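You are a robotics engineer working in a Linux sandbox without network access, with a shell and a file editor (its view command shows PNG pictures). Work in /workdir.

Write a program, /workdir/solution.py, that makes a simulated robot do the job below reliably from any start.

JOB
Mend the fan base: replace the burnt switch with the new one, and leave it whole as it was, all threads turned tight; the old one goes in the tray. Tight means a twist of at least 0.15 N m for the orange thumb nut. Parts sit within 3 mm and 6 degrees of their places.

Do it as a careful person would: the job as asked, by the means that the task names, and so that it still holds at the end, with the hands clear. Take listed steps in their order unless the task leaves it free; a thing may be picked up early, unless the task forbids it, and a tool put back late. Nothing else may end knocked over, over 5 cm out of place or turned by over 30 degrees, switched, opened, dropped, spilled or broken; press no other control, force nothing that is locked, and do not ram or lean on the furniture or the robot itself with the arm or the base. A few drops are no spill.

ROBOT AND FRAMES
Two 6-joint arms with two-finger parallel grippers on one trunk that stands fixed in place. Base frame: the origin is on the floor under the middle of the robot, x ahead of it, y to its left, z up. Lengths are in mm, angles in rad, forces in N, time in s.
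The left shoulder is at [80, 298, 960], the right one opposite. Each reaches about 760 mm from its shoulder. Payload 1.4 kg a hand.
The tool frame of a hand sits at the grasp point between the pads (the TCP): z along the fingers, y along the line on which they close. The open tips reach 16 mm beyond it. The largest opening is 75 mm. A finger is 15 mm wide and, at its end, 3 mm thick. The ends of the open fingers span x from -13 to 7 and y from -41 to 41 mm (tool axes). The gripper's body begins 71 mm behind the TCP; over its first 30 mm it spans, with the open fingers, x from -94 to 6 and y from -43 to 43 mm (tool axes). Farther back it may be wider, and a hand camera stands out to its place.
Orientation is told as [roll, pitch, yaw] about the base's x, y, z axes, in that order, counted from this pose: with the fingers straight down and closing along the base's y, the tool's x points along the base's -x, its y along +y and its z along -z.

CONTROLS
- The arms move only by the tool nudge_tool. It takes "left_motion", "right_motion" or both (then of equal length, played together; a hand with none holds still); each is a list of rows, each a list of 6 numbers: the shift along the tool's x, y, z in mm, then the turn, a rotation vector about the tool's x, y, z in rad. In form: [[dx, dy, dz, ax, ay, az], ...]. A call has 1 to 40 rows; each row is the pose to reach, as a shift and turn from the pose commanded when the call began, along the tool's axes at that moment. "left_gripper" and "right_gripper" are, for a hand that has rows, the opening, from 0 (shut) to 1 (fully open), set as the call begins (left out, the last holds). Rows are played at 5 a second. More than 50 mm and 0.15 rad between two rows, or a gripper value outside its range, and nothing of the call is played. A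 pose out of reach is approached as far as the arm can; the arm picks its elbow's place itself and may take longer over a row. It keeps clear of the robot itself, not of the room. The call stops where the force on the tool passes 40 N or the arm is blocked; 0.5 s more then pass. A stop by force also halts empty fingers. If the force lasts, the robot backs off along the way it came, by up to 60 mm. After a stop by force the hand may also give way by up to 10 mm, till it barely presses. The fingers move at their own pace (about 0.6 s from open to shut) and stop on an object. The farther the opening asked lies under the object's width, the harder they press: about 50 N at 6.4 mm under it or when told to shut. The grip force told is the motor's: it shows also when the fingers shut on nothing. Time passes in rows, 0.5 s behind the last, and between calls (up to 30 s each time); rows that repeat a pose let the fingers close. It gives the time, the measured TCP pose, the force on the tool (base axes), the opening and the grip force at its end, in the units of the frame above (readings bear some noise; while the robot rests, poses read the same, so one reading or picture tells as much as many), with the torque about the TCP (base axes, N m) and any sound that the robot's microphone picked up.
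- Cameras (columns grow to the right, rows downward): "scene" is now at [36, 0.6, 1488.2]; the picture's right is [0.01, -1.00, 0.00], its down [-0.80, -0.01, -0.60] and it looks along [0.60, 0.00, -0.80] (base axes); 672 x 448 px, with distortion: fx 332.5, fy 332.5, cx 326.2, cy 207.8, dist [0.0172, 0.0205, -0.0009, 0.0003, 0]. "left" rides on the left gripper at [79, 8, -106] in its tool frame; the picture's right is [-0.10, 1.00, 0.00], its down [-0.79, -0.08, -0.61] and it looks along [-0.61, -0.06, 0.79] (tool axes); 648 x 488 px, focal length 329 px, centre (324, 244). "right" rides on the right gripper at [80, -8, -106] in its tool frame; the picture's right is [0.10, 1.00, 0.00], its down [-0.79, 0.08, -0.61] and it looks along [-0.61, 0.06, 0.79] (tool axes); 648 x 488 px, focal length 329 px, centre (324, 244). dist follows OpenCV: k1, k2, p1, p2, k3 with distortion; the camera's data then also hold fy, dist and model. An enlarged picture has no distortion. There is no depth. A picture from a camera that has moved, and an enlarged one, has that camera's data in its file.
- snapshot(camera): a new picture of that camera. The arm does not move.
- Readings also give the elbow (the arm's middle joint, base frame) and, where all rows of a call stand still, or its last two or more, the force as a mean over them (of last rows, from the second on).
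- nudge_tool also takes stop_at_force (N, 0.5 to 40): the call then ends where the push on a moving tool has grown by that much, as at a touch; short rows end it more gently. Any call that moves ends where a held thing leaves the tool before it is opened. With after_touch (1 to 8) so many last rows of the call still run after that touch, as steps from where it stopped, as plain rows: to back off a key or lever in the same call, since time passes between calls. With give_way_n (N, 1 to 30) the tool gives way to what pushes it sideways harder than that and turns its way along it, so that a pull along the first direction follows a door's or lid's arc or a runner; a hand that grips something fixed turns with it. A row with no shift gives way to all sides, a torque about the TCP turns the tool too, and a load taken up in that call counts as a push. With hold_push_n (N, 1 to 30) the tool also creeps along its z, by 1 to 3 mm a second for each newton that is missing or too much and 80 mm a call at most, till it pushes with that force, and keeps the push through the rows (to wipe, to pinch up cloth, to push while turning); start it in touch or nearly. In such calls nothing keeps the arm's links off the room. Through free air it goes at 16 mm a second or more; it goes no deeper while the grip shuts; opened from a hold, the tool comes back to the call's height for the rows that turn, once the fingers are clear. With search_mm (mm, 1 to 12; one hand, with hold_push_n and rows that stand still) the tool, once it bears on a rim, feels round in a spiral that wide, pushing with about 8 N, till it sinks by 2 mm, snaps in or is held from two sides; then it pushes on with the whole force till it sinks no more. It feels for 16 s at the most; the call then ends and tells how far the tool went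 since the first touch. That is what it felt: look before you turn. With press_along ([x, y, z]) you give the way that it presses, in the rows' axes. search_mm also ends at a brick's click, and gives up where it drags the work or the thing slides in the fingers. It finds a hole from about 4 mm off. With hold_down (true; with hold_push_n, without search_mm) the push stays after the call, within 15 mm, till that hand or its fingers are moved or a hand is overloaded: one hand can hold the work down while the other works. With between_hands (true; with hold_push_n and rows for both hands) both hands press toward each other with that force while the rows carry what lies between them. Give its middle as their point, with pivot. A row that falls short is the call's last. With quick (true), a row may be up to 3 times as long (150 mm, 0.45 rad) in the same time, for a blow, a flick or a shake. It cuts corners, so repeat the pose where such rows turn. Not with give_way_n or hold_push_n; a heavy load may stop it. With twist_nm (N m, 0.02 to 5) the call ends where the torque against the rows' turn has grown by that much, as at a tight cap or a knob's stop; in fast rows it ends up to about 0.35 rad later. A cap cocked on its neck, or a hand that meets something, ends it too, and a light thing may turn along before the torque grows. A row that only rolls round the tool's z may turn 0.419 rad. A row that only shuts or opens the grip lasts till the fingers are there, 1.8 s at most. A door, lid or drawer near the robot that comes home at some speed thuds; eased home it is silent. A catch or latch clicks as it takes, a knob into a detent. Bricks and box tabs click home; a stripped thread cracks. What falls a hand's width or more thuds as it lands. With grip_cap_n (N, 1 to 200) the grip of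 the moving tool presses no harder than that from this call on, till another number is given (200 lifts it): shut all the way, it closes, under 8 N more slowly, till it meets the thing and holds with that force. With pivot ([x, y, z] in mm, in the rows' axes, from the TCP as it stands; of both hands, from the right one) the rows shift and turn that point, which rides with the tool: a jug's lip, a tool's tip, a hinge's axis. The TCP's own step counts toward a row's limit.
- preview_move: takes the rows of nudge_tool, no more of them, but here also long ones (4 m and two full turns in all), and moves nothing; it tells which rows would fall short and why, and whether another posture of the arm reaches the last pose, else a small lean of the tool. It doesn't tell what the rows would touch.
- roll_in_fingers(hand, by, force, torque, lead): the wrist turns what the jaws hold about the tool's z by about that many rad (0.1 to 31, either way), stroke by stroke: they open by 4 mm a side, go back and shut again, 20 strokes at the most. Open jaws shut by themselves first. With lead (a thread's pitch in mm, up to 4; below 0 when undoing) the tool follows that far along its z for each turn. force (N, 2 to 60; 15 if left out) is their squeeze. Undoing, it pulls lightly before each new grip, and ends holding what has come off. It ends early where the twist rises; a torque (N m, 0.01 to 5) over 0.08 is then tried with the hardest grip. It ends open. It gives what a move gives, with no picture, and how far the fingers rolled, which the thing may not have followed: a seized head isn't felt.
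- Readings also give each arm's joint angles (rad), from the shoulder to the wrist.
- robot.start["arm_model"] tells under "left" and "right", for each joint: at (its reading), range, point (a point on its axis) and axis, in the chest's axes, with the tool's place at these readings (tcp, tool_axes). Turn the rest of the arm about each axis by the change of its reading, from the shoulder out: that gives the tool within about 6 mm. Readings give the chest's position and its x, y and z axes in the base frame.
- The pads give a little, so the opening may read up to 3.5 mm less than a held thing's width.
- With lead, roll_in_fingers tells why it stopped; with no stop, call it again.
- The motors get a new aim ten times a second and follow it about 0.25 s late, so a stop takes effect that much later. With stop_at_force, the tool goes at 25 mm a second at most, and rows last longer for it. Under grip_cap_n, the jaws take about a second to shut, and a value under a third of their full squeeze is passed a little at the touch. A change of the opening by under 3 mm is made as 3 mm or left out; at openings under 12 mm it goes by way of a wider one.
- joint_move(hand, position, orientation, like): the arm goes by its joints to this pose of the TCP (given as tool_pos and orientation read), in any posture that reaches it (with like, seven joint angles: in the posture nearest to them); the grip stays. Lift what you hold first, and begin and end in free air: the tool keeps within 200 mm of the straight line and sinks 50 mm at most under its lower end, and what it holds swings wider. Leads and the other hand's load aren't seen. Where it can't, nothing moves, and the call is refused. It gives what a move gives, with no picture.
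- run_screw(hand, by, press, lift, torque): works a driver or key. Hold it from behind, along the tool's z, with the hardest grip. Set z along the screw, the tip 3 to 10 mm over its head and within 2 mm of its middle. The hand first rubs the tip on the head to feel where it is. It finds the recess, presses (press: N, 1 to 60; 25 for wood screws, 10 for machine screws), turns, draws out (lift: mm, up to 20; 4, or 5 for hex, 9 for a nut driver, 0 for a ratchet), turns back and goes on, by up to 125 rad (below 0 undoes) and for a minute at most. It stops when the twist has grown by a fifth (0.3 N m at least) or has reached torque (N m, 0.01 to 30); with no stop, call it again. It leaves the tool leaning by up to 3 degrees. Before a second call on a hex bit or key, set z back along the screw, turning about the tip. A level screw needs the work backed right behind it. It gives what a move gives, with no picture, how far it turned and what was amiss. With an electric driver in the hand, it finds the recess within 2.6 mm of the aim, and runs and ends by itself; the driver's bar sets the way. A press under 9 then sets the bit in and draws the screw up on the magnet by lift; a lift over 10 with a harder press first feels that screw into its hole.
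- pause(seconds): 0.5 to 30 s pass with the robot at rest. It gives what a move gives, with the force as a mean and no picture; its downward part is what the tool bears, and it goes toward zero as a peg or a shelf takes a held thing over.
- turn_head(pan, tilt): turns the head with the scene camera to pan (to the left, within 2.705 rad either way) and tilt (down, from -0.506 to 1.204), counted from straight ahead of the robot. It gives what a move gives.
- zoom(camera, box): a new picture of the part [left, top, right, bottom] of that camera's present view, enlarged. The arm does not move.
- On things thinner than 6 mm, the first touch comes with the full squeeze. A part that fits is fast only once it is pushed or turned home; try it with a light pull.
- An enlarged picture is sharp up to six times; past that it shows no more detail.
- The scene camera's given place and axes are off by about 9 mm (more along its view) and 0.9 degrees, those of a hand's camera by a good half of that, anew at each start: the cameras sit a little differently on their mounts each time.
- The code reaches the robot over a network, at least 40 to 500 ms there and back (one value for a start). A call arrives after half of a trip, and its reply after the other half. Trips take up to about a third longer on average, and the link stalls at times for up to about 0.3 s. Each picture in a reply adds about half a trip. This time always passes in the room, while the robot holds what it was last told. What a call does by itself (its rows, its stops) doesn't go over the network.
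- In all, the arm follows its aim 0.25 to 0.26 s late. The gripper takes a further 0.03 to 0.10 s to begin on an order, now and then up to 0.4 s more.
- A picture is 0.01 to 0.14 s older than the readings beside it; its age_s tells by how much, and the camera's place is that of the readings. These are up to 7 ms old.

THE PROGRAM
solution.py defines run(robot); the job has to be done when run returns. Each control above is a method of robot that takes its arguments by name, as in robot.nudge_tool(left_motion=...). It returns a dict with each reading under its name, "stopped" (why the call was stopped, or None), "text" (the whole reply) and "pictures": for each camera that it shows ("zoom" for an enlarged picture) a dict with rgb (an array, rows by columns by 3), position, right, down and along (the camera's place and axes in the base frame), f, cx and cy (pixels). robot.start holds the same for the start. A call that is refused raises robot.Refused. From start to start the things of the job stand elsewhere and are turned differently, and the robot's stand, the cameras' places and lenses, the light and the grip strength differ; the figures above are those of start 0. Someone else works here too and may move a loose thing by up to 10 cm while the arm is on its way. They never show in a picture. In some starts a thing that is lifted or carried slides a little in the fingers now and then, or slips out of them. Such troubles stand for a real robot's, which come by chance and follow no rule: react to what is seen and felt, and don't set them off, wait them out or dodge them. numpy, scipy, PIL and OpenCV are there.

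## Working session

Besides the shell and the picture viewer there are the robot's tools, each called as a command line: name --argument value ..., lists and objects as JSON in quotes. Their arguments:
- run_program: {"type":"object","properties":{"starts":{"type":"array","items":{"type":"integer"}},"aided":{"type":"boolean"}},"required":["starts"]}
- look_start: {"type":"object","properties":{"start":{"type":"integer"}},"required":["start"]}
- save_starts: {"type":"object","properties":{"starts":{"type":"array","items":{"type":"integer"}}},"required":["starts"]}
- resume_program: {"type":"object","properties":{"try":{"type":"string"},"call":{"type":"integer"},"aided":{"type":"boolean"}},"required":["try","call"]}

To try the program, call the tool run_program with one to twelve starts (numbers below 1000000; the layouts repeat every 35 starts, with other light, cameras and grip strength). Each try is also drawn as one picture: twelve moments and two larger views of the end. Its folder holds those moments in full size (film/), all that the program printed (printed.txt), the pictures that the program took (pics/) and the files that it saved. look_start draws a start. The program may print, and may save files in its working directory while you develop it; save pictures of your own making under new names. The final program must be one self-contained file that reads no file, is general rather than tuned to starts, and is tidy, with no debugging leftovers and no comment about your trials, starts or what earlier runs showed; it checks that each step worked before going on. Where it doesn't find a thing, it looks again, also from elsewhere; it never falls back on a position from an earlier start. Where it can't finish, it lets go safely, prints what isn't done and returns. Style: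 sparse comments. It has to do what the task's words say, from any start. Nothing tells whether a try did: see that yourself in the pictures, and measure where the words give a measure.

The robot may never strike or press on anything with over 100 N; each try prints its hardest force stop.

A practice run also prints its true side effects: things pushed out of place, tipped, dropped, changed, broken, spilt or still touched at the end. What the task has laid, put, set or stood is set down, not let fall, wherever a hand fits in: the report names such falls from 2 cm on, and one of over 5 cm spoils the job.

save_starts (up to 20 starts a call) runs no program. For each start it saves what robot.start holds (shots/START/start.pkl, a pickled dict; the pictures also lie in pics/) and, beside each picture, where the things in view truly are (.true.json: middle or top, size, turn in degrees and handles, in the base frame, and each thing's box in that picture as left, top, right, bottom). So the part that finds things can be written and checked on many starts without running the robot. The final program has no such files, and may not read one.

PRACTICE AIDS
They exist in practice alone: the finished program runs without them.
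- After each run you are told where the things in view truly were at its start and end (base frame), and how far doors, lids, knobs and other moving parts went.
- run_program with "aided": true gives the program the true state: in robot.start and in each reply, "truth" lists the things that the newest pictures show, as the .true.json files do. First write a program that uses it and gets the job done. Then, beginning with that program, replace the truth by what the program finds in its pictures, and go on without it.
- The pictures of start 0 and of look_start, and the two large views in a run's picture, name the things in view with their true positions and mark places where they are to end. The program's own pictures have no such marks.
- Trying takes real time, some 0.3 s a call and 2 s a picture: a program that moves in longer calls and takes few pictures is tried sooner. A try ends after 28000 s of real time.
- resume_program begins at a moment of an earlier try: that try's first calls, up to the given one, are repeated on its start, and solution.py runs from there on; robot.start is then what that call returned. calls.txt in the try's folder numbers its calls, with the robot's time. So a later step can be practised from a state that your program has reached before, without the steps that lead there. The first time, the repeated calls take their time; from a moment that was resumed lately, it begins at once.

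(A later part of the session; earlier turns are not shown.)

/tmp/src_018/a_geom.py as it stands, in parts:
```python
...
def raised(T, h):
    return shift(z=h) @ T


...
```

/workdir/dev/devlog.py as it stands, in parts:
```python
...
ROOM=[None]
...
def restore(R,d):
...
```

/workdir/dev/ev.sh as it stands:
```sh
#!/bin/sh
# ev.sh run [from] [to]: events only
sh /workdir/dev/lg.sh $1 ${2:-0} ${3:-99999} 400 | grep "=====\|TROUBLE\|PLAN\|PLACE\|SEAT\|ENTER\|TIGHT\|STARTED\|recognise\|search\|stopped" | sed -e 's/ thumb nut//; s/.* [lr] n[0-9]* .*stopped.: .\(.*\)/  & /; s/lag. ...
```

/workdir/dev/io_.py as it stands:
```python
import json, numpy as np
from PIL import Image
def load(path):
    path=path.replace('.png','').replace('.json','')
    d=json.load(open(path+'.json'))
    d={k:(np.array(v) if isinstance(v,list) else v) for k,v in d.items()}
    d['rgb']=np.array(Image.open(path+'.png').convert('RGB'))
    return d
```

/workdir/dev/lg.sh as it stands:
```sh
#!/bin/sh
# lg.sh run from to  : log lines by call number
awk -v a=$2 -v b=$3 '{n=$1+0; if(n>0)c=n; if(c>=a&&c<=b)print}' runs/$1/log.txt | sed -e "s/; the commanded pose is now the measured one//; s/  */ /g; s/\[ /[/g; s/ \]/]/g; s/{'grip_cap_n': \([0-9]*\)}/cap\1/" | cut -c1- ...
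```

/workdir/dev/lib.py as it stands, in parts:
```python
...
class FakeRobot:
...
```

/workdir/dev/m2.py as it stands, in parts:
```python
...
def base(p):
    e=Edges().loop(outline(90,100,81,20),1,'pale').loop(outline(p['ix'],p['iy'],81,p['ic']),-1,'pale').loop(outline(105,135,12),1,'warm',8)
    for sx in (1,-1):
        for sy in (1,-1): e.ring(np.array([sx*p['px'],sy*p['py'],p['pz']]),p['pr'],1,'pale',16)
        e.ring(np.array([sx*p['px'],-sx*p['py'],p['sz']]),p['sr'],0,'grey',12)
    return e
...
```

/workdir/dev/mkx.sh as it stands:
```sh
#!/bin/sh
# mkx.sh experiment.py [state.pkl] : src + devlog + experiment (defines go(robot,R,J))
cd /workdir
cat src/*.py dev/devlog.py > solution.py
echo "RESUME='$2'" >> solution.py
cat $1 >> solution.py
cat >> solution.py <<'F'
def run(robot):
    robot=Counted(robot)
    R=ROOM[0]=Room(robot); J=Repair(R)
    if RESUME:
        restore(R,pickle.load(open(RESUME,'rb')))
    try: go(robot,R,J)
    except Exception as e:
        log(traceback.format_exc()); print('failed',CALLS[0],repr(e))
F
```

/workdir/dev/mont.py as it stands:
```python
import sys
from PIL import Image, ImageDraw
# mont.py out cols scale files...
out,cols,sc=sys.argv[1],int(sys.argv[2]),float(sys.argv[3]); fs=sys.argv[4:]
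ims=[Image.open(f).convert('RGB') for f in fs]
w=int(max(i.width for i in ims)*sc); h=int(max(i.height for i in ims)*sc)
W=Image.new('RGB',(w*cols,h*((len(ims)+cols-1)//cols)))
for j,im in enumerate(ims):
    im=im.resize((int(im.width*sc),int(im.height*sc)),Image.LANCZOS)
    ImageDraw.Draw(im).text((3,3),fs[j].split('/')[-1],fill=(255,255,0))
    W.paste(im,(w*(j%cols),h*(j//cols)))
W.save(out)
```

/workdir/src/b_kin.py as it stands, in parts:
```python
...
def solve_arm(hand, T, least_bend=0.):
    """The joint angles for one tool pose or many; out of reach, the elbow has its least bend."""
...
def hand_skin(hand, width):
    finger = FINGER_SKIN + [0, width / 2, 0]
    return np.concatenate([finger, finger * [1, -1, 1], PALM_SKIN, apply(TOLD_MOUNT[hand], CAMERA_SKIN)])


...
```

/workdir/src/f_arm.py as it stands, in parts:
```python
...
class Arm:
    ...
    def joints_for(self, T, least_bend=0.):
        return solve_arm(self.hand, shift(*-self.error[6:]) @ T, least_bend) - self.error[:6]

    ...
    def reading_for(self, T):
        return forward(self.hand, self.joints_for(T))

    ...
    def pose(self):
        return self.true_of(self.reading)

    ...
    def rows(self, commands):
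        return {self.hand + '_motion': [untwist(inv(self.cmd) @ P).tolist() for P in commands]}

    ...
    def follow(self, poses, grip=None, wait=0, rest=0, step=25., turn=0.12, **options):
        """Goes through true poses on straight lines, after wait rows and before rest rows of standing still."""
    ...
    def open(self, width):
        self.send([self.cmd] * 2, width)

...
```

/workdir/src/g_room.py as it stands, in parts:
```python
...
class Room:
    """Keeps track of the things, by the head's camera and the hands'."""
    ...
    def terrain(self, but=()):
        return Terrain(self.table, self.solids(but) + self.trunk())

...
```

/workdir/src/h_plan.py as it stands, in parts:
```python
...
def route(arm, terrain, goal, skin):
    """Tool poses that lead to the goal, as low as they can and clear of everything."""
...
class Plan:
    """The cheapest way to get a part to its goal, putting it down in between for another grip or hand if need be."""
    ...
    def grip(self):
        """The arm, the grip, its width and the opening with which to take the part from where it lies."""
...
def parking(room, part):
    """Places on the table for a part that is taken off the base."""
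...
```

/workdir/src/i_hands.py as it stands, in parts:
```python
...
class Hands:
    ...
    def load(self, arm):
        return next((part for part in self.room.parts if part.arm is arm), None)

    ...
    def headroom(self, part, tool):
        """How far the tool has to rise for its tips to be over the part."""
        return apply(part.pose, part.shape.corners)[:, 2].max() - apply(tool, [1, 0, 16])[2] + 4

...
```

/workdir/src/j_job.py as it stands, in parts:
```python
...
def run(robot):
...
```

```bash
cd /workdir && cat dev/mock.py | head -90; sed -n 1,40p dev/lib.py
```

```text
exec(open('/workdir/dev/lib.py').read())
import time,io,os
src=open('/workdir/dev/devlog.py').read().replace("open('log.txt','w')","io.StringIO()")
exec(src)
DRAW=False
VERB=len(sys.argv)>1 and sys.argv[1]=='v'
notes=[]
def trace(kind,*a):
    if kind=='plan':
        plan,cost,arm,G,w,op=a; T=plan.part.pose@G; var='' if np.abs(plan.part.grips-G).max((1,2)).min()<1e-6 and op==plan.part.opening(w) else 'V'
        notes.append(f"{plan.part.name.split()[0][:4]}:{arm.hand[0]}{var}{np.degrees(np.arcsin(-T[2,0])):.0f}({cost:.1f})")
    elif kind=='place': notes.append(f">{rel(a[1])[0]:.0f},{rel(a[1])[1]:.0f}"+('' if a[2] else '*'))
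    elif kind=='trouble': notes.append(f'!!{a[0]}')
def send(s,commands,grip=None,**o):
    s.resting=False; s.cmd=s.reading=commands[-1]; s.rowsum=getattr(s,'rowsum',0)+len(commands)
    if grip is not None: s.width=grip
Arm.send=send
def sink(s,T,depth,push,**k):
    p=next(p for p in ROOM[0].parts if p.arm is s); s.force=np.array([0,0,push+.1]); s.heard='snap'
    d=8 if depth==30 else max((s.pose@p.in_hand)[2,3]-p.home[2,3],0)
    s.follow([raised(s.pose,-d)]); return s.pose
Arm.sink=sink
Arm.relax=lambda s,*a:None
def orient(s,arm,view=None): arm.fixed_at=arm.pose; return True
Hands.orient=orient
Hands.locate=lambda s,*a:None
Hands.measure=lambda s,*a:True
Hands.observe_from_above=lambda s,*a:True
def grasp(s,arm,part,width): arm.width=width
Hands.check_grip=grasp
Arm.pull=lambda s,f: f>10 or any(n.turns>5.5 and n.lost for n in ROOM[0].nuts)
Hands.locate_tray=lambda s,a:np.eye(4)
Repair.tighten=lambda s,*a:True
_turn=Repair.turn
def turn(s,nut,arm,stroke,f,**k):
    m=_turn(s,nut,arm,stroke,f,**k); return m[:-1] if k and nut.turns<0 else m
Repair.turn=turn
_sf=stroke_for
def stroke_for(room,nut):
    a,st=_sf(room,nut); notes.append(f"{nut.name[:3]}:{a.hand[0]}{np.degrees(np.arcsin(-st[0][2,0])):.0f}/{8*(len(st)-1)}"); return a,st
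def truth_of(k):
    tr={}
    for f in glob.glob(f'shots/{k}/pics/*.true.json'):
        d=json.load(open(f)); d=d if isinstance(d,list) else d.get('things',d)
        for t in d: tr[t['name']]=t
    return tr
def room_of(k):
    R=ROOM[0]=Room(FakeRobot(pickle.load(open(f'shots/{k}/start.pkl','rb'))))
    tr=truth_of(k); c=tr['black base cover']; F=pose(rz((c['yaw']+90)*DEG),c['centre'][:2]+[740])
    like=k if k<12 else 5 if c['yaw']<-100 else 0
    restore(R,pickle.load(open(f'runs/016_start{like}/state1.pkl','rb')))
    E=F@inv(R.base.pose); new=E@R.new.pose
    P=np.dstack(np.meshgrid(MAP_X,MAP_Y,[740.],indexing='ij')).reshape(len(MAP_X),-1,3)
    if k<12:
        back=cells(apply(inv(E),P)); R.bare,R.top=R.bare[back],R.top[back]
        for t in [R.tray,R.leaflet]+R.clutter: t.pose=E@t.pose
    else:
        Q=apply(inv(F),P); R.top=(Q[...,0]>-232)&(Q[...,0]<440)&(Q[...,1]>-590)&(Q[...,1]<610)&(P[...,0]>195)
        R.clutter=[]; R.add_clutter(block(26,55,0,11.5,(-109,-240)).at(F)); R.add_clutter(block(300,100,0,100,(50,-695)).at(F))
        R.tray.pose=pose(rz(tr['tray']['yaw']*DEG),tr['tray']['centre'][:2]+[740])
        lf=tr.get('leaflet'); R.leaflet.pose=pose(rz((lf['yaw']+90)*DEG),lf['centre'][:2]+[740]) if lf else F@shift(240)
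        sw=tr['new switch']; new=pose(rz(sw['yaw']*DEG)@rx(np.pi/2*(1 if k%2 else -1))); new[:3,3]=sw['centre']-new[:3,:3]@R.new.shape.middle
        R.bare=R.top&~(np.abs(Q[...,0]-100)<50)*(np.abs(Q[...,1])<110)|R.top&(np.abs(Q[...,1])>110)
    R.set_base(F)
    if k in(3,6): new[:3,3]=tr['new switch']['centre']-new[:3,:3]@R.new.shape.middle
    if k==6: new=shift(*tr['new switch']['centre'])@pose(rz(109*DEG)@ry(-.3)@rx(np.pi/2*np.sign(new[2,1])))@shift(*-R.new.shape.middle)
    if k in(5,7): new[:3,3]=(tr['new switch']['centre'] if k==5 else [597,115,748.2])-new[:3,:3]@R.new.shape.middle
    R.new.pose=new
    for p in all_parts(R): p.turns=0.; p.reserved=[]
    for A in R.arms:
        A.error[:]=0; A.cmd=A.reading=forward(A.hand,Q_REST); A.resting=True; A.trim=np.zeros(6)
    return R
if __name__=='__main__':
  for k in [int(x) for x in sys.argv[1:] if x.isdigit()] or range(35):
    R=room_of(k)
    if R is None: continue
    J=Repair(R); notes.clear(); t0=time.time()
    J.search=lambda p:setattr(p,'lost',False); R.survey=lambda:None
    try:
        for step in J.steps(): J.insist(*step[1:],tries=5)
    except Trouble as e: notes.append(f'FAILED {e}')
    print(k,R.base.pose[:2,3].round(),' '.join(dict.fromkeys(notes)),f'{time.time()-t0:.0f}s')
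import sys,glob,json,pickle; sys.path.insert(0,'/workdir/dev')
for _f in sorted(glob.glob('/workdir/src/*.py')): exec(compile(open(_f).read(),_f,'exec'))
from io_ import load
from PIL import Image
np.set_printoptions(precision=2,suppress=True,linewidth=200)
def trace(*a,**k): pass
def log(*a): print(*a)
def draw(view,e,T,sc=2,col=(255,0,255),img=None,r=14):
    if img is None: img=cv2.resize(view.rgb,None,fx=sc,fy=sc,interpolation=cv2.INTER_CUBIC)
    if e is None: return img
    uv=view.project(apply(T,e.P if hasattr(e,'P') else e))
    for u in uv:
        if np.abs(u).max()<1e4: cv2.circle(img,tuple(int(x) for x in np.round(((u+0.5)*sc-0.5)*16)),r,col,-1,cv2.LINE_AA,4)
    return img
def sheet(ims,cols,path='/workdir/dev/a.png'):
    h=max(i.shape[0] for i in ims); w=max(i.shape[1] for i in ims)
    W=np.zeros((h*((len(ims)+cols-1)//cols),w*cols,3),np.uint8)
    for j,i in enumerate(ims): W[h*(j//cols):h*(j//cols)+i.shape[0],w*(j%cols):w*(j%cols)+i.shape[1]]=i
    Image.fromarray(W).save(path)
def ortho(view,T,z,box,sc=5):
    """plane z of the model frame; picture: up = +x, left = +y"""
    x0,x1,y0,y1=box
    ys=y1-(np.arange(int((y1-y0)*sc))+.5)/sc; xs=x1-(np.arange(int((x1-x0)*sc))+.5)/sc
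    Y,X=np.meshgrid(ys,xs); uv=view.project(apply(T,np.dstack([X,Y,0*X+z]))).astype(np.float32)
    im=cv2.remap(view.rgb,uv[...,0],uv[...,1],cv2.INTER_CUBIC)
    st=10
    for x in range(int(np.ceil(x0/st))*st,int(x1)+1,st):
        for y in range(int(np.ceil(y0/st))*st,int(y1)+1,st):
            cv2.circle(im,(int((y1-y)*sc),int((x1-x)*sc)),2 if (x or y) else 4,(0,255,255),-1)
    return im
def ba(views,Ts,model,par,free,reaches,group=None,fix=False,prior=0.02,verbose=True):
    """model(par)->Edges, blockers ; Ts model->camera; views of one group share a pose change"""
    Ts=[T.copy() for T in Ts]; par=dict(par); model=frozen(model)
    grp=list(range(len(views))) if group is None else group
    n=max(grp)+1; nf=len(free)
    for reach in reaches:
        e,B=model(par)
        K=[v.shows(apply(T,e.P),placed(B,T)) for v,T in zip(views,Ts)]
        M=[match_edges(v,e.only(k),T,reach*min(max(1,v.f/329/1.5),3)) if k.sum() else None for v,T,k in zip(views,Ts,K)]
        for it in range(3):
```

```bash
cd /workdir && cat > /tmp/a.py <<'E'
exec(open('/workdir/dev/mock.py').read().split("if __name__")[0])
def room_from(run,n):
    k=int(run.split('start')[1])%35
    R=ROOM[0]=Room(FakeRobot(pickle.load(open(f'shots/{k}/start.pkl','rb'))))
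    restore(R,pickle.load(open(f'runs/{run}/state{n}.pkl','rb')))
    return R
if __name__=='__main__':
    R=room_from('023_start10',4); print(R.base.pose)
    L=R.arms[0]; print(L.error)
    arm,G,w,op=Plan(R,R.battery,parking(R,R.battery)).grip()
    T=R.battery.pose@G
    for h in (0,20,40,60): print(arm.joints_for(raised(T,h)))
    for q in route(arm,R.terrain(),raised(T,62),hand_skin('left',59)): print(arm.joints_for(q),q[:3,3])
E
python /tmp/a.py
```

```text
[[  1.    -0.01   0.   524.06]
 [  0.01   1.     0.   104.88]
 [  0.     0.     1.   752.61]
 [  0.     0.     0.     1.  ]]
[-0.02 -0.01  0.    0.09 -0.03 -0.04 10.96  2.7   6.49]
[ 0.46  1.01  0.85  1.12  1.44 -1.08]
[ 0.46  1.01  0.77  1.19  1.44 -1.08]
[ 0.46  1.02  0.67  1.28  1.44 -1.08]
[ 0.46  1.06  0.52  1.4   1.44 -1.08]
[-0.14  0.94  1.09  1.03  1.77 -1.44] [525.03 447.67 836.2 ]
[-0.11  0.92  1.13  1.01  1.76 -1.42] [524.98 430.5  836.36]
[-0.08  0.9   1.17  1.    1.74 -1.4 ] [524.93 413.33 836.36]
[-0.05  0.88  1.19  0.98  1.72 -1.38] [524.88 396.16 837.48]
[-0.01  0.86  1.21  0.99  1.71 -1.36] [524.83 378.99 841.85]
[ 0.02  0.84  1.22  0.99  1.69 -1.34] [524.79 361.82 846.22]
[ 0.05  0.83  1.22  1.    1.67 -1.32] [524.74 344.64 850.59]
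[ 0.08  0.82  1.22  1.    1.66 -1.3 ] [524.69 327.47 854.96]
[ 0.11  0.81  1.21  1.01  1.64 -1.28] [524.64 310.3  859.33]
[ 0.14  0.8   1.2   1.03  1.62 -1.26] [524.59 293.13 863.7 ]
[ 0.18  0.8   1.18  1.04  1.61 -1.24] [524.55 275.96 868.06]
[ 0.21  0.8   1.16  1.06  1.59 -1.23] [524.5  258.79 872.43]
[ 0.24  0.81  1.13  1.08  1.57 -1.21] [524.45 241.62 876.8 ]
[ 0.27  0.82  1.09  1.1   1.56 -1.19] [524.4  224.44 881.17]
[ 0.3   0.83  1.05  1.13  1.54 -1.17] [524.35 207.27 885.54]
[ 0.32  0.85  1.    1.15  1.53 -1.15] [524.31 190.1  889.91]
[ 0.35  0.87  0.89  1.23  1.51 -1.14] [524.26 172.93 905.62]
[ 0.38  0.9   0.83  1.26  1.49 -1.12] [524.21 155.76 906.75]
[ 0.41  0.94  0.76  1.29  1.48 -1.11] [524.16 138.59 906.75]
[ 0.43  0.99  0.67  1.33  1.46 -1.09] [524.11 121.42 907.38]
[ 0.46  1.    0.64  1.34  1.44 -1.08] [519.09 106.58 909.55]
```

```bash
cd /workdir && cat > /tmp/x.py <<'E'
def go(robot,R,J):
    L=R.arms[0]
    arm,G,w,op=Plan(R,R.battery,parking(R,R.battery)).grip()
    T=R.battery.pose@G
    over=J.headroom(R.battery,T)
    goal=raised(T,over+22)
    path=route(arm,R.terrain(),goal,hand_skin('left',59))
    L.trim=np.zeros(6)
    cmds=[L.reading_for(P) for P in path+[goal]]
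    print(robot.preview_move(**L.rows(cmds))['text'][:600])
    L.follow(path[:-3],op,step=22,turn=.14)
    for P in path[-3:]+[goal,goal,goal,raised(goal,10),raised(goal,20),raised(goal,-20)]:
        try: L.follow([P])
        except Trouble as e: print(e,[v for k,v in L.reply.items() if 'out of reach' in k])
        print(solve_arm('left',L.cmd),np.array(L.reply['left_joint angles'])[[0,1,3,4,5,6]],L.reading[:3,3]-L.cmd[:3,3],L.force)
E
sh dev/mkx.sh /tmp/x.py /workdir/runs/023_start10/state4.pkl
```

```text
(no output)
```

resume_program --try "023_start10" --call 283

```text
start 10: the program ran to its end; ended at 606 s after 11 calls; force stops 2, the hardest at 40 N; side effects: none; picture: runs/026_start10/film.png
truly, at the start (base frame, mm): black base cover middle [530.0, 100.0, 838.0], turned -90.0 degrees; new switch middle [340.0, 9.0, 748.0], turned 88.0 degrees; orange thumb nut middle [474.0, 168.0, 828.0], turned -90.0 degrees; orange thumb nut middle [586.0, 32.0, 828.0], turned -90.0 degrees; scrap top [539.0, -139.0, 744.0], turned -134.0 degrees; switch block middle [420.0, -140.0, 745.0], turned -90.0 degrees; tray middle [539.0, -139.0, 754.0], turned -134.0 degrees
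truly, at the end (base frame, mm): battery carrier middle [530.0, 100.0, 807.0], turned -90.0 degrees; slim battery middle [530.0, 100.0, 829.0], turned -90.0 degrees; black base cover middle [536.0, 438.0, 762.0], turned 104.0 degrees; new switch middle [340.0, 9.0, 748.0], turned 88.0 degrees; orange thumb nut middle [403.0, 296.0, 748.0], turned -51.0 degrees; orange thumb nut middle [517.0, 276.0, 748.0], turned -160.0 degrees; scrap top [539.0, -139.0, 744.0], turned -134.0 degrees; leaflet middle [785.0, -25.0, 873.0], turned -97.0 degrees; tray middle [539.0, -139.0, 754.0], turned -134.0 degrees; switch block middle [420.0, -140.0, 745.0], turned -90.0 degrees; bulb housing middle [510.0, -748.0, 781.0], turned -65.0 degrees
every row is in reach
[ 0.41  0.94  0.76  1.29  1.48 -1.11] [ 0.41  0.94  0.74  1.28  1.49 -1.11] [ 4.24 -0.24  4.27] [-3.2  1.5 -1.1]
[ 0.43  0.99  0.67  1.32  1.46 -1.09] [ 0.43  0.98  0.68  1.31  1.47 -1.1 ] [3.43 0.07 4.05] [-3.7  0.9 -1.2]
[ 0.46  1.    0.64  1.34  1.44 -1.08] [ 0.46  1.02  0.62  1.35  1.45 -1.09] [ 0.74  0.95 -1.49] [ 3.  -2.3  0.1]
[ 0.46  1.06  0.52  1.4   1.44 -1.08] [ 0.46  1.06  0.49  1.33  1.45 -1.09] [21.04 -9.43  8.24] [-3.7  1.6 -0.4]
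[ 0.46  1.06  0.52  1.4   1.44 -1.08] [ 0.46  1.07  0.49  1.31  1.45 -1.09] [ 23.64 -11.03   5.84] [-4.13  1.96 -1.54]
[ 0.46  1.06  0.52  1.4   1.44 -1.08] [ 0.46  1.07  0.48  1.31  1.45 -1.09] [ 24.84 -11.43   7.44] [-4.25  2.34 -1.69]
the left arm: stopped in row 1 (left hand): the force on the tool passed its limit at 40 N (the readings are from after the stop); the commanded pose is now the measured one []
[ 0.46  1.12  0.45  1.26  1.46 -1.09] [ 0.46  1.12  0.45  1.26  1.46 -1.09] [0. 0. 0.] [-12.9   6.9  -2.5]
the left arm: stopped in row 3 (left hand): the force on the tool passed its limit at 40 N (the readings are from after the stop); the commanded pose is now the measured one []
[ 0.46  1.12  0.44  1.28  1.46 -1.09] [ 0.46  1.11  0.46  1.27  1.46 -1.09] [0. 0. 0.] [ 1.9 -0.8  0. ]
[ 0.46  1.02  0.67  1.28  1.44 -1.08] [ 0.46  1.04  0.67  1.28  1.45 -1.09] [ 0.89  1.75 -6.47] [ 4.2 -2.  -0.2]
```

```bash
cd /workdir && sh dev/ev.sh 023_start5 240 330; sh dev/lg.sh 023_start5 274 316 120 | grep -B1 "TROUBLE" | cut -c1-140; sh dev/ev.sh 023_start3 500 900; python - <<'E'
import json,glob,numpy as np
for k in range(35):
    tr={}
    for f in glob.glob(f'/workdir/shots/{k}/pics/*.true.json'):
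        d=json.load(open(f)); d=d if isinstance(d,list) else d.get('things',d)
        for t in d: tr[t['name']]=t
    c=tr['black base cover']; s=tr.get('new switch'); t=tr.get('tray')
    print(k,np.round(c['centre'][:2]),round(c['yaw']+90),'sw',s and (np.round(s['centre']),round(s['yaw'])),'tray',t and np.round(t['centre'][:2]))
E
```

```text
===== 5 put the burnt switch in the tray
 241 PLAN burnt switch from [0. -4. 39.] tilt 0.0 yaw -90.0 right width 16.0 30.0 roll 0 lean 5 cost 0.22 
 259 PLACE burnt switch [28.7 -239.8 11.1] tilt 0.0 yaw -83.5 True
===== 6 fit the new switch
 276 PLAN new switch from [-44.9 -251.4 8.2] tilt 90.0 yaw -101.5 right width 23.3 37.3 roll -8 lean -15 cost 13.9 stops
 277 TROUBLE the right arm: out of reach
 281 PLAN new switch from [-44.9 -251.4 8.2] tilt 90.0 yaw -101.5 right width 23.3 37.3 roll -8 lean -15 cost 15.4 stops
 282 TROUBLE the right arm: out of reach
 287 PLAN new switch from [-44.9 -251.4 8.2] tilt 90.0 yaw -101.5 right width 23.3 31.299999999999997 roll 0 lean -5 cost 15.
 288 TROUBLE the right arm: out of reach
 292 PLAN new switch from [-44.9 -251.4 8.2] tilt 90.0 yaw -101.5 left width 23.3 31.299999999999997 roll -8 lean -15 cost 15
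 296 TROUBLE the left arm: out of reach
 300 PLAN new switch from [-44.9 -251.4 8.2] tilt 90.0 yaw -101.5 right width 23.3 31.299999999999997 roll 0 lean -5 cost 15.
 307 recognise new switch 0 0 
 308 recognise new switch 0 0 
 308 TROUBLE the new switch is not where it was
 315 recognise new switch 0.57 0.74 [-47.8 -250. 8.3] tilt 89.9 yaw -100.7
 315 PLAN new switch from [-47.8 -250. 8.2] tilt 90.0 yaw -101.7 right width 23.3 37.3 roll 0 lean -5 cost 15.49 stops
 316 TROUBLE the right arm: out of reach
 277 622 r n22 g37 [-51.2 -249.5 122.1] lag [-1.4 -0.6 64.7] [0.5 0.7 0.5] F [0. -1. 0.7] M [0.04 0.06 -0.01] w 37.1 {'r
 277 TROUBLE the right arm: out of reach
--
 282 633 r n14 g37 [-51.3 -248.2 132.2] lag [-0.7 0.5 74.8] [-0.1 0.1 -0.3] F [-1. 0.5 0.3] M [0.04 0.04 0.04] w 37.1 {'
 282 TROUBLE the right arm: out of reach
--
 288 646 r n17 g31 [-47.1 -246.4 125.2] lag [-0.7 -1.9 67.] [-1. -0.3 -0.4] F [0.2 1.3 1.1] M [-0.03 0. -0.05] w 30.1 {'
 288 TROUBLE the right arm: out of reach
--
 296 673 l n29 g31 [-65.4 -237.7 137.6] lag [-5.4 16.8 80.] [0.3 -0.6 -0.4] F [0.1 -0.7 0.4] M [0.04 -0.02 -0.05] w 31.3
 296 TROUBLE the left arm: out of reach
--
 308 recognise new switch 0 0 
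 308 TROUBLE the new switch is not where it was
--
 316 714 r n14 g37 [-52.2 -247. 144.] lag [-1.2 -0.1 85.9] [0.8 -0.1 0.6] F [-1.1 0. 0.3] M [0.02 0.05 0.05] w 37.4 {'ri
 316 TROUBLE the right arm: out of reach
 500 ENTER battery [0.3 0.2 61.8] tilt 0.5 yaw -0.1 -1.2422756307278178
 509 SEAT battery [-0.4 0.7 61.8] tilt 0.3 yaw 0.1
===== 8 put the cover back
 509 PLAN cover from [35.3 343.5 4.] tilt 0.0 yaw 44.9 left width 37 59 roll 0 lean 0 cost 0.09 
 513 search cover 0.78 [103.5 357.2 5.] tilt 0.0 yaw 45.0
 513 TROUBLE no hand can take the cover to its place
 517 TROUBLE no hand can take the cover to its place
 520 TROUBLE no hand can take the cover to its place
 524 TROUBLE no hand can take the cover to its place
 526 TROUBLE no hand can take the cover to its place
 530 TROUBLE no hand can take the cover to its place
0 [530. 150.] 0 sw (array([ 526., -195.,  748.]), 176) tray [ 550. -104.]
1 [480. 150.] 0 sw (array([337.,  51., 748.]), 20) tray [478. -82.]
2 [480. 150.] 0 sw (array([ 346., -177.,  748.]), -168) tray [ 506. -118.]
3 [480. 200.] 0 sw (array([398.,  57., 752.]), 0) tray [510. -36.]
4 [380. 150.] 0 sw (array([375., -29., 748.]), 51) tray [ 470. -150.]
5 [ 410. -127.] -45 sw (array([ 193., -272.,  748.]), -147) tray [ 258. -323.]
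6 [530. 150.] 0 sw (array([444.,   3., 753.]), 110) tray [559. -83.]
7 [480. 150.] 0 sw None tray [477. -85.]
8 [530. 150.] 0 sw (array([336., 164., 748.]), 180) tray [606. -67.]
9 [480. 200.] 0 sw (array([339., 192., 748.]), 132) tray [ 570. -100.]
10 [530. 100.] 0 sw (array([340.,   9., 748.]), 88) tray [ 539. -139.]
11 [ 445. -163.] -45 sw (array([ 225., -146.,  748.]), -124) tray [ 315. -333.]
12 [480. 200.] 0 sw (array([ 459., -181.,  748.]), 168) tray [519. -33.]
13 [530. 150.] 0 sw (array([ 371., -264.,  748.]), -132) tray [ 527. -108.]
14 [530. 150.] 0 sw (array([373., 180., 748.]), 17) tray [611. -53.]
15 [380. 100.] 0 sw (array([212.,  95., 748.]), 142) tray [ 362. -181.]
16 [ 375. -163.] -45 sw (array([ 258., -300.,  748.]), 135) tray [ 226. -438.]
17 [430. 100.] 0 sw (array([ 311., -256.,  753.]), -3) tray [ 472. -112.]
18 [480.  50.] 0 sw (array([ 571., -133.,  748.]), -83) tray [ 570. -250.]
19 [ 410. -127.] -45 sw (array([ 251., -222.,  748.]), -177) tray [ 307. -321.]
20 [480.  50.] 0 sw (array([ 305., -169.,  748.]), -37) tray [ 497. -179.]
21 [530. 250.] 0 sw (array([481., -10., 748.]), 121) tray [620. -50.]
22 [430. 100.] 0 sw (array([282.,  53., 748.]), 133) tray [ 461. -146.]
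23 [ 445. -163.] -45 sw (array([ 211., -136.,  748.]), 171) tray [ 276. -335.]
24 [380. 150.] 0 sw (array([229.,  36., 748.]), 1) tray [410. -92.]
25 [530. 200.] 0 sw (array([375., 158., 748.]), 130) tray [537. -77.]
26 [ 410. -127.] -45 sw (array([242., -56., 748.]), -172) tray [ 262. -403.]
27 [480. 250.] 0 sw (array([ 413., -135.,  748.]), -104) tray [570. -50.]
28 [480. 200.] 0 sw (array([430.,  24., 748.]), -48) tray [537. -14.]
29 [430. 100.] 0 sw (array([520., -93., 748.]), -46) tray [ 520. -200.]
30 [430. 100.] 0 sw (array([512., -92., 748.]), -77) tray [ 520. -200.]
31 [530. 150.] 0 sw (array([383.,  37., 748.]), -60) tray [ 535. -118.]
32 [530. 200.] 0 sw (array([349., 164., 748.]), 152) tray [545.  -2.]
33 [430. 150.] 0 sw (array([ 260., -185.,  748.]), 7) tray [ 410. -108.]
34 [530. 200.] 0 sw (array([379., 212., 748.]), 151) tray [595.  -1.]
```

```bash
cd /workdir/runs/023_start0/ov && ls | awk -F_ '$1>=857' | tr '\n' ' '; python ../../../dev/mont.py /tmp/m.png 4 0.6 0874_rec.jpg 0878_sight.jpg 0885_rec.jpg 1061_sight.jpg 1075_rec.jpg 1079_sight.jpg 1129_measure.jpg 1132_measure.jpg 1168_sight.jpg 0764*.jpg 0773_sight.jpg 0857_sight.jpg 2>&1 | tail -1
```

```text
0857_sight.jpg 0859_sight.jpg 0861_sight.jpg 0867_sight.jpg 0871_rec.jpg 0873_sight.jpg 0874_rec.jpg 0876_sight.jpg 0877_sight.jpg 0878_sight.jpg 0884_sight.jpg 0885_rec.jpg 0887_sight.jpg 0888_sight.jpg 0893_sight.jpg 0894_sight.jpg 0904_measure.jpg 0906_sight.jpg 0907_measure.jpg 0921_sight.jpg 0922_sight.jpg 0925_sight.jpg 0932_sight.jpg 0942_measure.jpg 0945_measure.jpg 0967_sight.jpg 0970_sight.jpg 0984_sight.jpg 1005_sight.jpg 1007_rec.jpg 1009_sight.jpg 1010_sight.jpg 1023_sight.jpg 1024_sight.jpg 1042_measure.jpg 1045_measure.jpg 1060_sight.jpg 1072_rec.jpg 1074_sight.jpg 1075_rec.jpg 1078_sight.jpg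 1091_rec.jpg 1093_sight.jpg 1094_rec.jpg 1097_sight.jpg 1111_sight.jpg 1129_measure.jpg 1131_sight.jpg 1132_measure.jpg 1139_sight.jpg 1140_measure.jpg 1147_sight.jpg 1148_measure.jpg 1155_sight.jpg 1156_measure.jpg 1166_sight.jpg 1167_sight.jpg 1168_sight.jpg FileNotFoundError: [Errno 2] No such file or directory: '1061_sight.jpg'
```

```bash
cd /workdir/runs/023_start0/ov && python ../../../dev/mont.py /tmp/m.png 4 0.6 0874_rec.jpg 0878_sight.jpg 0885_rec.jpg 1060_sight.jpg 1075_rec.jpg 1078_sight.jpg 1129_measure.jpg 1156_measure.jpg 1155_sight.jpg 1168_sight.jpg 0773_sight.jpg 0857_sight.jpg; cd /workdir; sh dev/lg.sh 023_start0 1129 1168 150 | grep -v likeness
```

```text
1129 measure far thumb nut 0.79 45 change [-0.4 0. -0.2] [-0. 1.7 0.]
1129 PLACE far thumb nut [56. -68. 80.] tilt 0.0 yaw -40.0 True
1130 1642 l n29 [55.1 -58.5 132.4] lag [7.2 8. 3.6] [-0.1 -0.7 3.9] F [-0.7 0.6 1.2] M [0. -0.01 0.04] w 24.4 
1131 sight fan base 0.8 129 change [-1. 2.3 2.5] [1.01 0.35 -0.34]
1132 measure far thumb nut 0.7 40 change [-0.1 0. 0.] [0. 0.3 -0.]
1132 measure far thumb nut 0.7 40 change [-0.1 0.1 0.1] [0. 0.4 -0.]
1133 1644 l n2 [51.8 -56.2 121.5] lag [4. 10.3 0.9] [0.9 0. 3.5] F [-0.5 -1.2 1.1] M [0.04 0.02 0.02] w 24.4 
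1134 1645 l n1 [49.6 -64.3 118.8] lag [4.4 9.5 1.2] [0.7 0.2 4.3] F [-1.9 0.4 -0.1] M [0.03 0.03 0.02] w 24.4 
1135 1646 l n1 [47.8 -65. 111.4] lag [3.8 10.3 -2.4] [0.5 0.6 4.4] F [3.1 -1.6 1.1] M [0.01 0.02 0.04] w 24.4 
1136 1647 l n1 [48.8 -66.8 112.] lag [4.7 9.6 -1.] [0.3 0.4 4.2] F [-3.1 1.3 -1.2] M [0.03 0.01 0.05] w 24.4 
1137 1647 l n1 [48.9 -66.8 112.] lag [5.5 9.4 -0.7] [0.3 0.4 4.2] F [-1.5 1.3 -0.2] M [0.05 0.02 0.04] w 24.4 
1138 1648 l n1 [48.2 -66.8 111.4] lag [5.5 9.2 -1.] [0.4 0.5 4.1] F [4.5 -1. 2.6] M [0.03 -0.02 0.03] w 24.4 
1139 sight fan base 0.9 114 change [1.2 3.1 -0.8] [0.16 0.11 0.26]
1140 measure far thumb nut 0.54 30 change [-0.3 0.1 0.1] [0.1 0.2 -0.1]
1140 measure far thumb nut 0.58 32 change [-0.6 0.1 0.6] [0.1 0.1 -0.1]
1141 1650 l n2 [51.5 -67.8 118.1] lag [8.7 8.3 -3.4] [-0.1 -0.2 3.9] F [-0.8 0.7 -2.1] M [-0.03 -0.07 0.05] w 24.4 
1142 1651 l n1 [44.8 -66.1 114.5] lag [4.6 9.1 -4.] [0.4 0.8 3.8] F [4.9 -1.4 0.3] M [0.04 0.05 0.02] w 24.4 
1143 1652 l n1 [48.7 -67. 118.] lag [6.2 8.5 0.4] [0. 0.1 3.8] F [-3.4 2.3 0.3] M [0. -0.01 0.06] w 24.4 
1144 1652 l n1 [46.4 -67. 113.4] lag [4.5 8.2 1.2] [0.3 0.5 3.8] F [0. 0. 0.5] M [0.03 0.03 0.03] w 24.4 
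1145 1653 l n1 [47.6 -67.1 113.1] lag [4.6 7.8 2.1] [0.1 0.2 3.9] F [-2.6 1.6 0.3] M [0. 0.04 0.03] w 24.4 
1146 1654 l n1 [48.9 -66.5 111.8] lag [5.7 8.1 1.9] [0.1 0.2 4.] F [-3.6 1.6 -0.6] M [0.02 0.02 0.04] w 24.4 
1147 sight fan base 0.92 116 change [-0.1 -1.6 1.5] [-0.07 -0.12 -0.14]
1148 measure far thumb nut 0.61 35 change [-0.1 -0. -0.] [0.1 0.2 -0.1]
1148 measure far thumb nut 0.61 35 change [-0.3 -0.1 0.2] [0.1 0.1 -0.]
1149 1656 l n2 [50.7 -67. 115.5] lag [8.2 7.6 -3.3] [0. -0.2 3.9] F [-0.6 -0.2 -1.] M [-0.02 -0.02 0.06] w 24.4 
1150 1656 l n1 [47.4 -66.8 112.5] lag [6.9 7.5 -3.3] [0.3 0.3 3.8] F [4.4 -2.4 0.6] M [-0.02 0. 0.01] w 24.4 
1151 1657 l n1 [47.7 -66.4 112.6] lag [6.9 7.7 -3.7] [0.2 0.3 3.7] F [1.4 0.5 -1.1] M [0.04 0.03 0.03] w 24.4 
1152 1658 l n1 [47.4 -66.6 112.5] lag [6.4 7.6 -2.2] [0.3 0.3 3.7] F [4.3 -1.9 0.] M [-0.01 0.03 0.04] w 24.4 
1153 1659 l n1 [47.3 -66.6 112.5] lag [6. 7.5 -1.6] [0.3 0.3 3.7] F [3.8 -1.9 -0.8] M [0.01 0.05 0.] w 24.4 
1154 1660 l n1 [47. -65.9 112.] lag [5.3 8.2 -1.4] [0.2 0.3 3.8] F [4.1 -1.3 2.7] M [0.05 0.01 0.02] w 24.4 
1155 sight fan base 0.78 72 change [-1.1 -0.9 -1.2] [-0.01 0.21 -0.13]
1156 measure far thumb nut 0.6 34 change [-0.1 -0. 0.] [0.1 0.2 -0.1]
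1156 measure far thumb nut 0.61 35 change [-0.3 -0.1 0.3] [0.1 0.1 -0.1]
1157 1661 l n1 [47.7 -66.6 111.6] lag [6. 7.5 0.1] [0.2 0.3 3.7] F [-3.7 2. -0.2] M [-0.01 0.02 0.03] w 24.4 
1158 1662 l n1 [47.2 -67. 110.3] lag [5.5 7. 0.8] [0.2 0.3 3.7] F [1. -0.7 0.7] M [0. 0.03 0.06] w 24.4 
1159 1663 l n1 [47.7 -66.9 109.8] lag [5.6 6.9 2.3] [0. 0.2 3.7] F [0.9 -0.2 0.7] M [0.01 0.06 0.05] w 24.4 
1160 1664 l n1 [48. -66.7 109.3] lag [5.9 7.2 3.8] [0. 0. 3.7] F [1.1 -1.6 8.1] M [0.05 -0.03 0.05] w 24.4 
1160 ENTER far thumb nut [56.2 -68.2 90.4] tilt 0.6 yaw -39.8 10.448430118298347
1161 1666 l n7 [59.9 -61.5 109.4] lag [14.1 6.7 3.9] [-0.4 -1.4 5.6] F [-3.4 1.1 0.1] M [-0.04 -0.04 0.06] w 24.4 
1161 STARTED [65.1 -68.6 90.7] tilt 2.1 yaw -85.9
1162 1666 l n1 [58.7 -62.4 109.9] lag [14.3 5.4 4.4] [-0.6 -1.8 3.9] F [5.1 -1.8 5.5] M [-0.04 0.03 0.03] w 24.4 
1163 1667 l n1 [56.4 -61.7 110.2] lag [9.8 6.9 2.4] [-0.4 -0.8 3.9] F [-4.3 0.3 0.3] M [0.04 -0.01 0.07] w 24.4 
1164 1668 l n2 g40 [56.1 -61.2 110.5] lag [9.5 7.4 2.7] [-0.3 -0.7 4.] F [-1.6 0.4 0.4] M [-0.02 -0.02 0.05] w 39.5 
1165 1670 l n5 [58.2 -62.2 137.4] lag [7.9 6.2 -0.6] [0.2 -0.7 3.4] F [-0.8 1. -0.8] M [0.01 -0.04 0.03] w 39.5 
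1166 sight fan base 0.74 64 change [-0.4 -0.1 -0.8] [0.08 -0.19 -0.]
1167 sight far thumb nut 0.22 18 change [-8.1 -1.1 -1.7] [-0.8 -6.01 0.76]
1168 sight fan base 0.72 63 change [-0.3 -0.1 -0.1] [0. -0.01 0.01]
```

View /tmp/m.png

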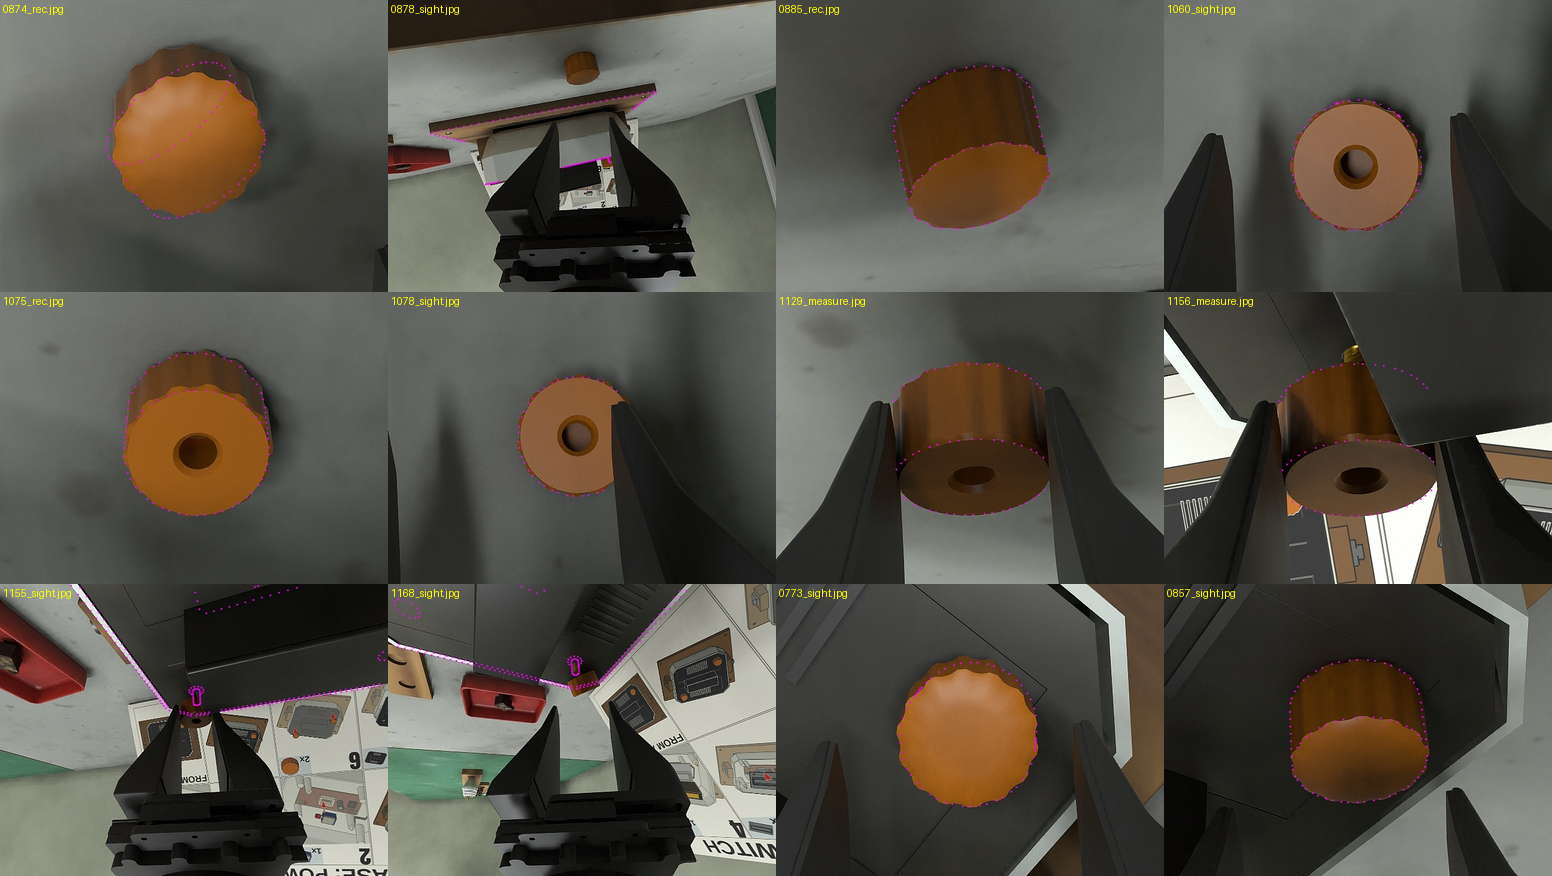

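```bash
cd /workdir && for k in 1 10 2; do echo "--- $k"; n=$(grep "CHECKPOINT 9" runs/023_start$k/log.txt | awk '{print $4}'); sh dev/ev.sh 023_start$k $n 9999 110 | head -32; done
```

```text
--- 1
 633 SEAT cover [0.3 0.7 82.3] tilt 0.5 yaw -0.0
===== 9 screw on the near
 633 PLAN near from [-107.8 202.1 -0.5] tilt 0.0 yaw -166.8 left width 25.5 39.5 roll 0 lean 15 cost 0.11 
 654 PLACE near [-56. 68. 80.] tilt 0.0 yaw -176.0 True
 668 ENTER near [-57.6 68.4 86.] tilt 0.5 yaw -176.4 6.022434297085738
 669 STARTED [-57.3 68.9 85.8] tilt 0.5 yaw 138.6
 675 SEAT near [-56.3 69.4 87.5] tilt 0.9 yaw 1.5
   743 1213 l n24 g0 [-61.5 65.3 99.1] ST 'stopped in row 7 (left hand): the torque grew by the amount asked',
 749 TIGHT -0.06666666666667251
 752 SEAT near [-56.5 67.8 80.4] tilt 0.7 yaw -0.5
===== 10 screw on the far
 752 PLAN far from [103. 201.1 -0.5] tilt 0.0 yaw 42.5 left width 25.5 39.5 roll 0 lean 20 cost 0.15 
 782 PLACE far [56. -68. 80.] tilt 0.0 yaw 8.0 True
 810 ENTER far [56.4 -68. 88.2] tilt 0.2 yaw 8.4 8.194000963295593
 811 STARTED [58. -67.6 88.5] tilt 0.4 yaw -69.7
 821 recognise far 0.52 0.37 [51.7 -86. 88.3] tilt 85.7 yaw -62.0
 821 SEAT far [51.7 -86. 88.3] tilt 85.7 yaw -2.0
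 821 PLAN far from [51.7 -86. 88.3] tilt 85.7 yaw -2.0 right width 25.5 39.5 roll -7 lean 59 cost 12.46 stops
 827 TROUBLE the far is not where it was
 838 recognise far 0.83 0.53 [64.4 -75.4 89.9] tilt 86.7 yaw 107.2
 841 recognise far 0 0 
 841 PLAN far from [64.4 -75.4 89.9] tilt 86.7 yaw 77.2 left width 15.0 29.0 roll -3 lean 20 cost 7.04 stops
 846 recognise far 0.62 0.41 [52.3 -77.1 90.2] tilt 92.0 yaw -128.6
 846 PLAN far from [52.3 -77.1 90.2] tilt 92.0 yaw -158.6 left width 15.0 29.0 roll -6 lean 17 cost 9.5 stops
 851 recognise far 0.69 0.42 [61.3 -74.6 93.] tilt 169.6 yaw -16.9
 851 PLAN far from [61.3 -74.6 93.] tilt 169.6 yaw -106.9 left width 25.5 39.5 roll -1 lean 20 cost 10.46 stop
 862 recognise far 0 0 
 862 TROUBLE the far is not where it was
 868 recognise far 0.78 0.46 [56.5 -75. 87.8] tilt 88.3 yaw -133.3
 868 PLAN far from [56.5 -75. 87.8] tilt 88.3 yaw -163.3 left width 15.0 29.0 roll 9 lean 24 cost 13.46 stops
 873 recognise far 0.83 0.9 [62.4 -78.9 102.5] tilt 150.4 yaw -143.9
 873 PLAN far from [62.4 -78.9 102.5] tilt 150.4 yaw 96.1 left width 25.5 39.5 roll 18 lean 15 cost 10.93 stop
--- 10
 812 SEAT cover [0.3 -0.4 82.2] tilt 0.7 yaw 0.1
===== 9 screw on the near
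 812 PLAN near from [-126.6 195.3 -0.5] tilt 0.0 yaw 43.1 left width 25.5 39.5 roll 0 lean 10 cost 0.09 
 831 PLACE near [-56. 68. 80.] tilt 0.0 yaw 88.0 True
 851 ENTER near [-56.9 69. 87.4] tilt 0.7 yaw 88.0 7.405007240448072
 852 STARTED [-56.5 68.3 87.5] tilt 0.3 yaw 42.6
 858 SEAT near [-56.5 68.7 87.3] tilt 0.3 yaw -0.5
   896 1409 l n25 g0 [-57. 71.4 99.] ST 'stopped in row 20 (left hand): the torque grew by the amount asked', 
 909 TIGHT -0.11111111111111699
 912 SEAT near [-56.2 67.3 80.5] tilt 0.8 yaw -1.2
===== 10 screw on the far
 912 PLAN far from [-15.1 176.5 -0.5] tilt 0.0 yaw -13.9 left width 25.5 39.5 roll 0 lean 30 cost 1.15 
 935 PLACE far [56. -68. 80.] tilt 0.0 yaw 72.0 True
 984 ENTER far [62.8 -67.7 95.7] tilt 0.1 yaw 73.3 15.696292608076533
 985 STARTED [88.9 -83.6 115.] tilt 7.8 yaw 26.9
   988 1500 l n5 [65.1 -73.8 109.9] ST 'stopped in row 4 (left hand): the force on the tool passed its limit a
 988 TROUBLE the left arm: stopped in row 4 (left hand): the force on the tool passed its limit at 40 N (the r
   991 1503 l n5 [61.5 -72.5 108.9] ST 'stopped in row 3 (left hand): the force on the tool passed its limit a
 991 PLAN far from [86.7 -83.8 104.1] tilt 7.1 yaw 24.4 right width 25.5 39.5 roll -7 lean 59 cost 1.32 
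 998 recognise far 0.87 0.55 [57. -78.5 93.4] tilt 91.3 yaw -27.5
 998 PLAN far from [57. -78.5 93.4] tilt 91.3 yaw 2.5 right width 25.5 39.5 roll 21 lean 46 cost 9.42 stops
1001 PLAN far from [55.4 -81. 95.7] tilt 96.5 yaw 8.2 right width 25.5 39.5 roll 21 lean 49 cost 12.81 stops
1030 PLACE far [-51.7 -395.2 13.7] tilt 170.0 yaw -173.5 False
1044 PLAN far from [-50.4 -390.2 19.3] tilt 167.5 yaw -172.9 right width 25.5 39.5 roll 1 lean -33 cost 4.93 s
1053 PLAN far from [-51.8 -391.1 18.6] tilt 173.1 yaw -27.8 right width 25.5 39.5 roll -7 lean 53 cost 6.37 st
1056 PLAN far from [-50.7 -394.5 18.5] tilt 179.4 yaw -136.8 right width 25.5 39.5 roll 0 lean -36 cost 6.28 s
1078 PLACE far [-88.5 -449.8 12.8] tilt 92.5 yaw -45.9 False
1095 PLAN far from [-86.7 -451.5 12.4] tilt 90.0 yaw -46.0 right width 25.5 39.5 roll -7 lean -30 cost 1.12 
1117 PLACE far [-67. -435.4 12.4] tilt 90.0 yaw -0.5 False
1136 PLAN far from [-60.5 -434.8 12.4] tilt 90.0 yaw -0.6 right width 25.5 39.5 roll -7 lean -30 cost 1.15 
1157 PLACE far [56. -68. 80.] tilt 0.0 yaw -8.0 True
1189 ENTER far [56.4 -65.6 90.4] tilt 0.9 yaw -7.5 10.405045774146402
--- 2
 782 SEAT cover [-0.3 -1. 82.2] tilt 0.3 yaw 180.0
===== 9 screw on the near
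 782 PLAN near from [-38.2 177.4 -0.5] tilt 0.0 yaw 135.0 left width 25.5 39.5 roll 0 lean -10 cost 0.13 
 803 PLACE near [-56. 68. 80.] tilt 0.0 yaw 128.0 True
 816 ENTER near [-56.7 67.4 88.1] tilt 0.5 yaw 127.7 8.05037144047094
 817 STARTED [-58.2 66.8 88.6] tilt 0.8 yaw 66.0
 822 SEAT near [-56.4 67.6 87.5] tilt 0.3 yaw 0.1
   859 1467 l n25 g0 [-60.6 70.2 99.2] ST 'stopped in row 17 (left hand): the torque grew by the amount asked'
 872 TIGHT -0.08888888888889868
 875 SEAT near [-56.3 67.6 80.5] tilt 0.9 yaw 1.2
===== 10 screw on the far
 875 PLAN far from [8.9 194.5 -0.5] tilt 0.0 yaw 60.4 left width 25.5 39.5 roll 0 lean 25 cost 0.26 
 896 PLACE far [56. -68. 80.] tilt 0.0 yaw 72.0 True
 927 ENTER far [57.3 -68.1 85.6] tilt 0.5 yaw 72.6 5.553256822819662
 928 STARTED [57.4 -68.2 84.9] tilt 0.3 yaw 26.9
 936 SEAT far [55.5 -67.3 86.5] tilt 1.2 yaw 0.3
  1052 1851 l n11 g0 [55.7 -67.2 100.2] ST 'stopped in row 11 (left hand): the torque grew by the amount asked
1053 TROUBLE the fingers caught on something by the far
1059 recognise far 0.85 0.72 [52. -69. 98.1] tilt 179.2 yaw 56.2
1059 PLAN far from [52. -69. 98.1] tilt 179.2 yaw -3.8 left width 25.5 39.5 roll -1 lean 20 cost 10.49 stops
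  1083 1895 l n1 [49. -63.4 122.8] ST 'stopped in row 1 (left hand): the held thing left the tool', 'stopped i
1083 TROUBLE the left arm: stopped in row 1 (left hand): the held thing left the tool
1088 PLAN far from [53.2 -66.2 97.5] tilt 179.2 yaw -110.7 right width 25.5 39.5 roll 1 lean 55 cost 11.39 sto
  1118 1952 r n2 [56.4 -81.4 122.] ST 'stopped in row 1 (right hand): the held thing left the tool', 'stopped 
1118 TROUBLE the right arm: stopped in row 1 (right hand): the held thing left the tool
1126 recognise far 0.91 0.8 [56.2 -72. 81.4] tilt 1.3 yaw 0.2
1126 PLAN far from [56.2 -72. 81.4] tilt 1.3 yaw -179.8 left width 25.5 39.5 roll 1 lean 34 cost 1.37 
1139 TROUBLE the far is not where it was
1146 recognise far 0 0 
1150 recognise far 0.87 0.99 [51.2 -68.9 101.9] tilt 179.0 yaw 13.5
1153 recognise far 0 0 
1153 PLAN far from [51.2 -68.9 101.9] tilt 179.0 yaw -166.5 left width 25.5 39.5 roll 1 lean 46 cost 13.44 sto
```

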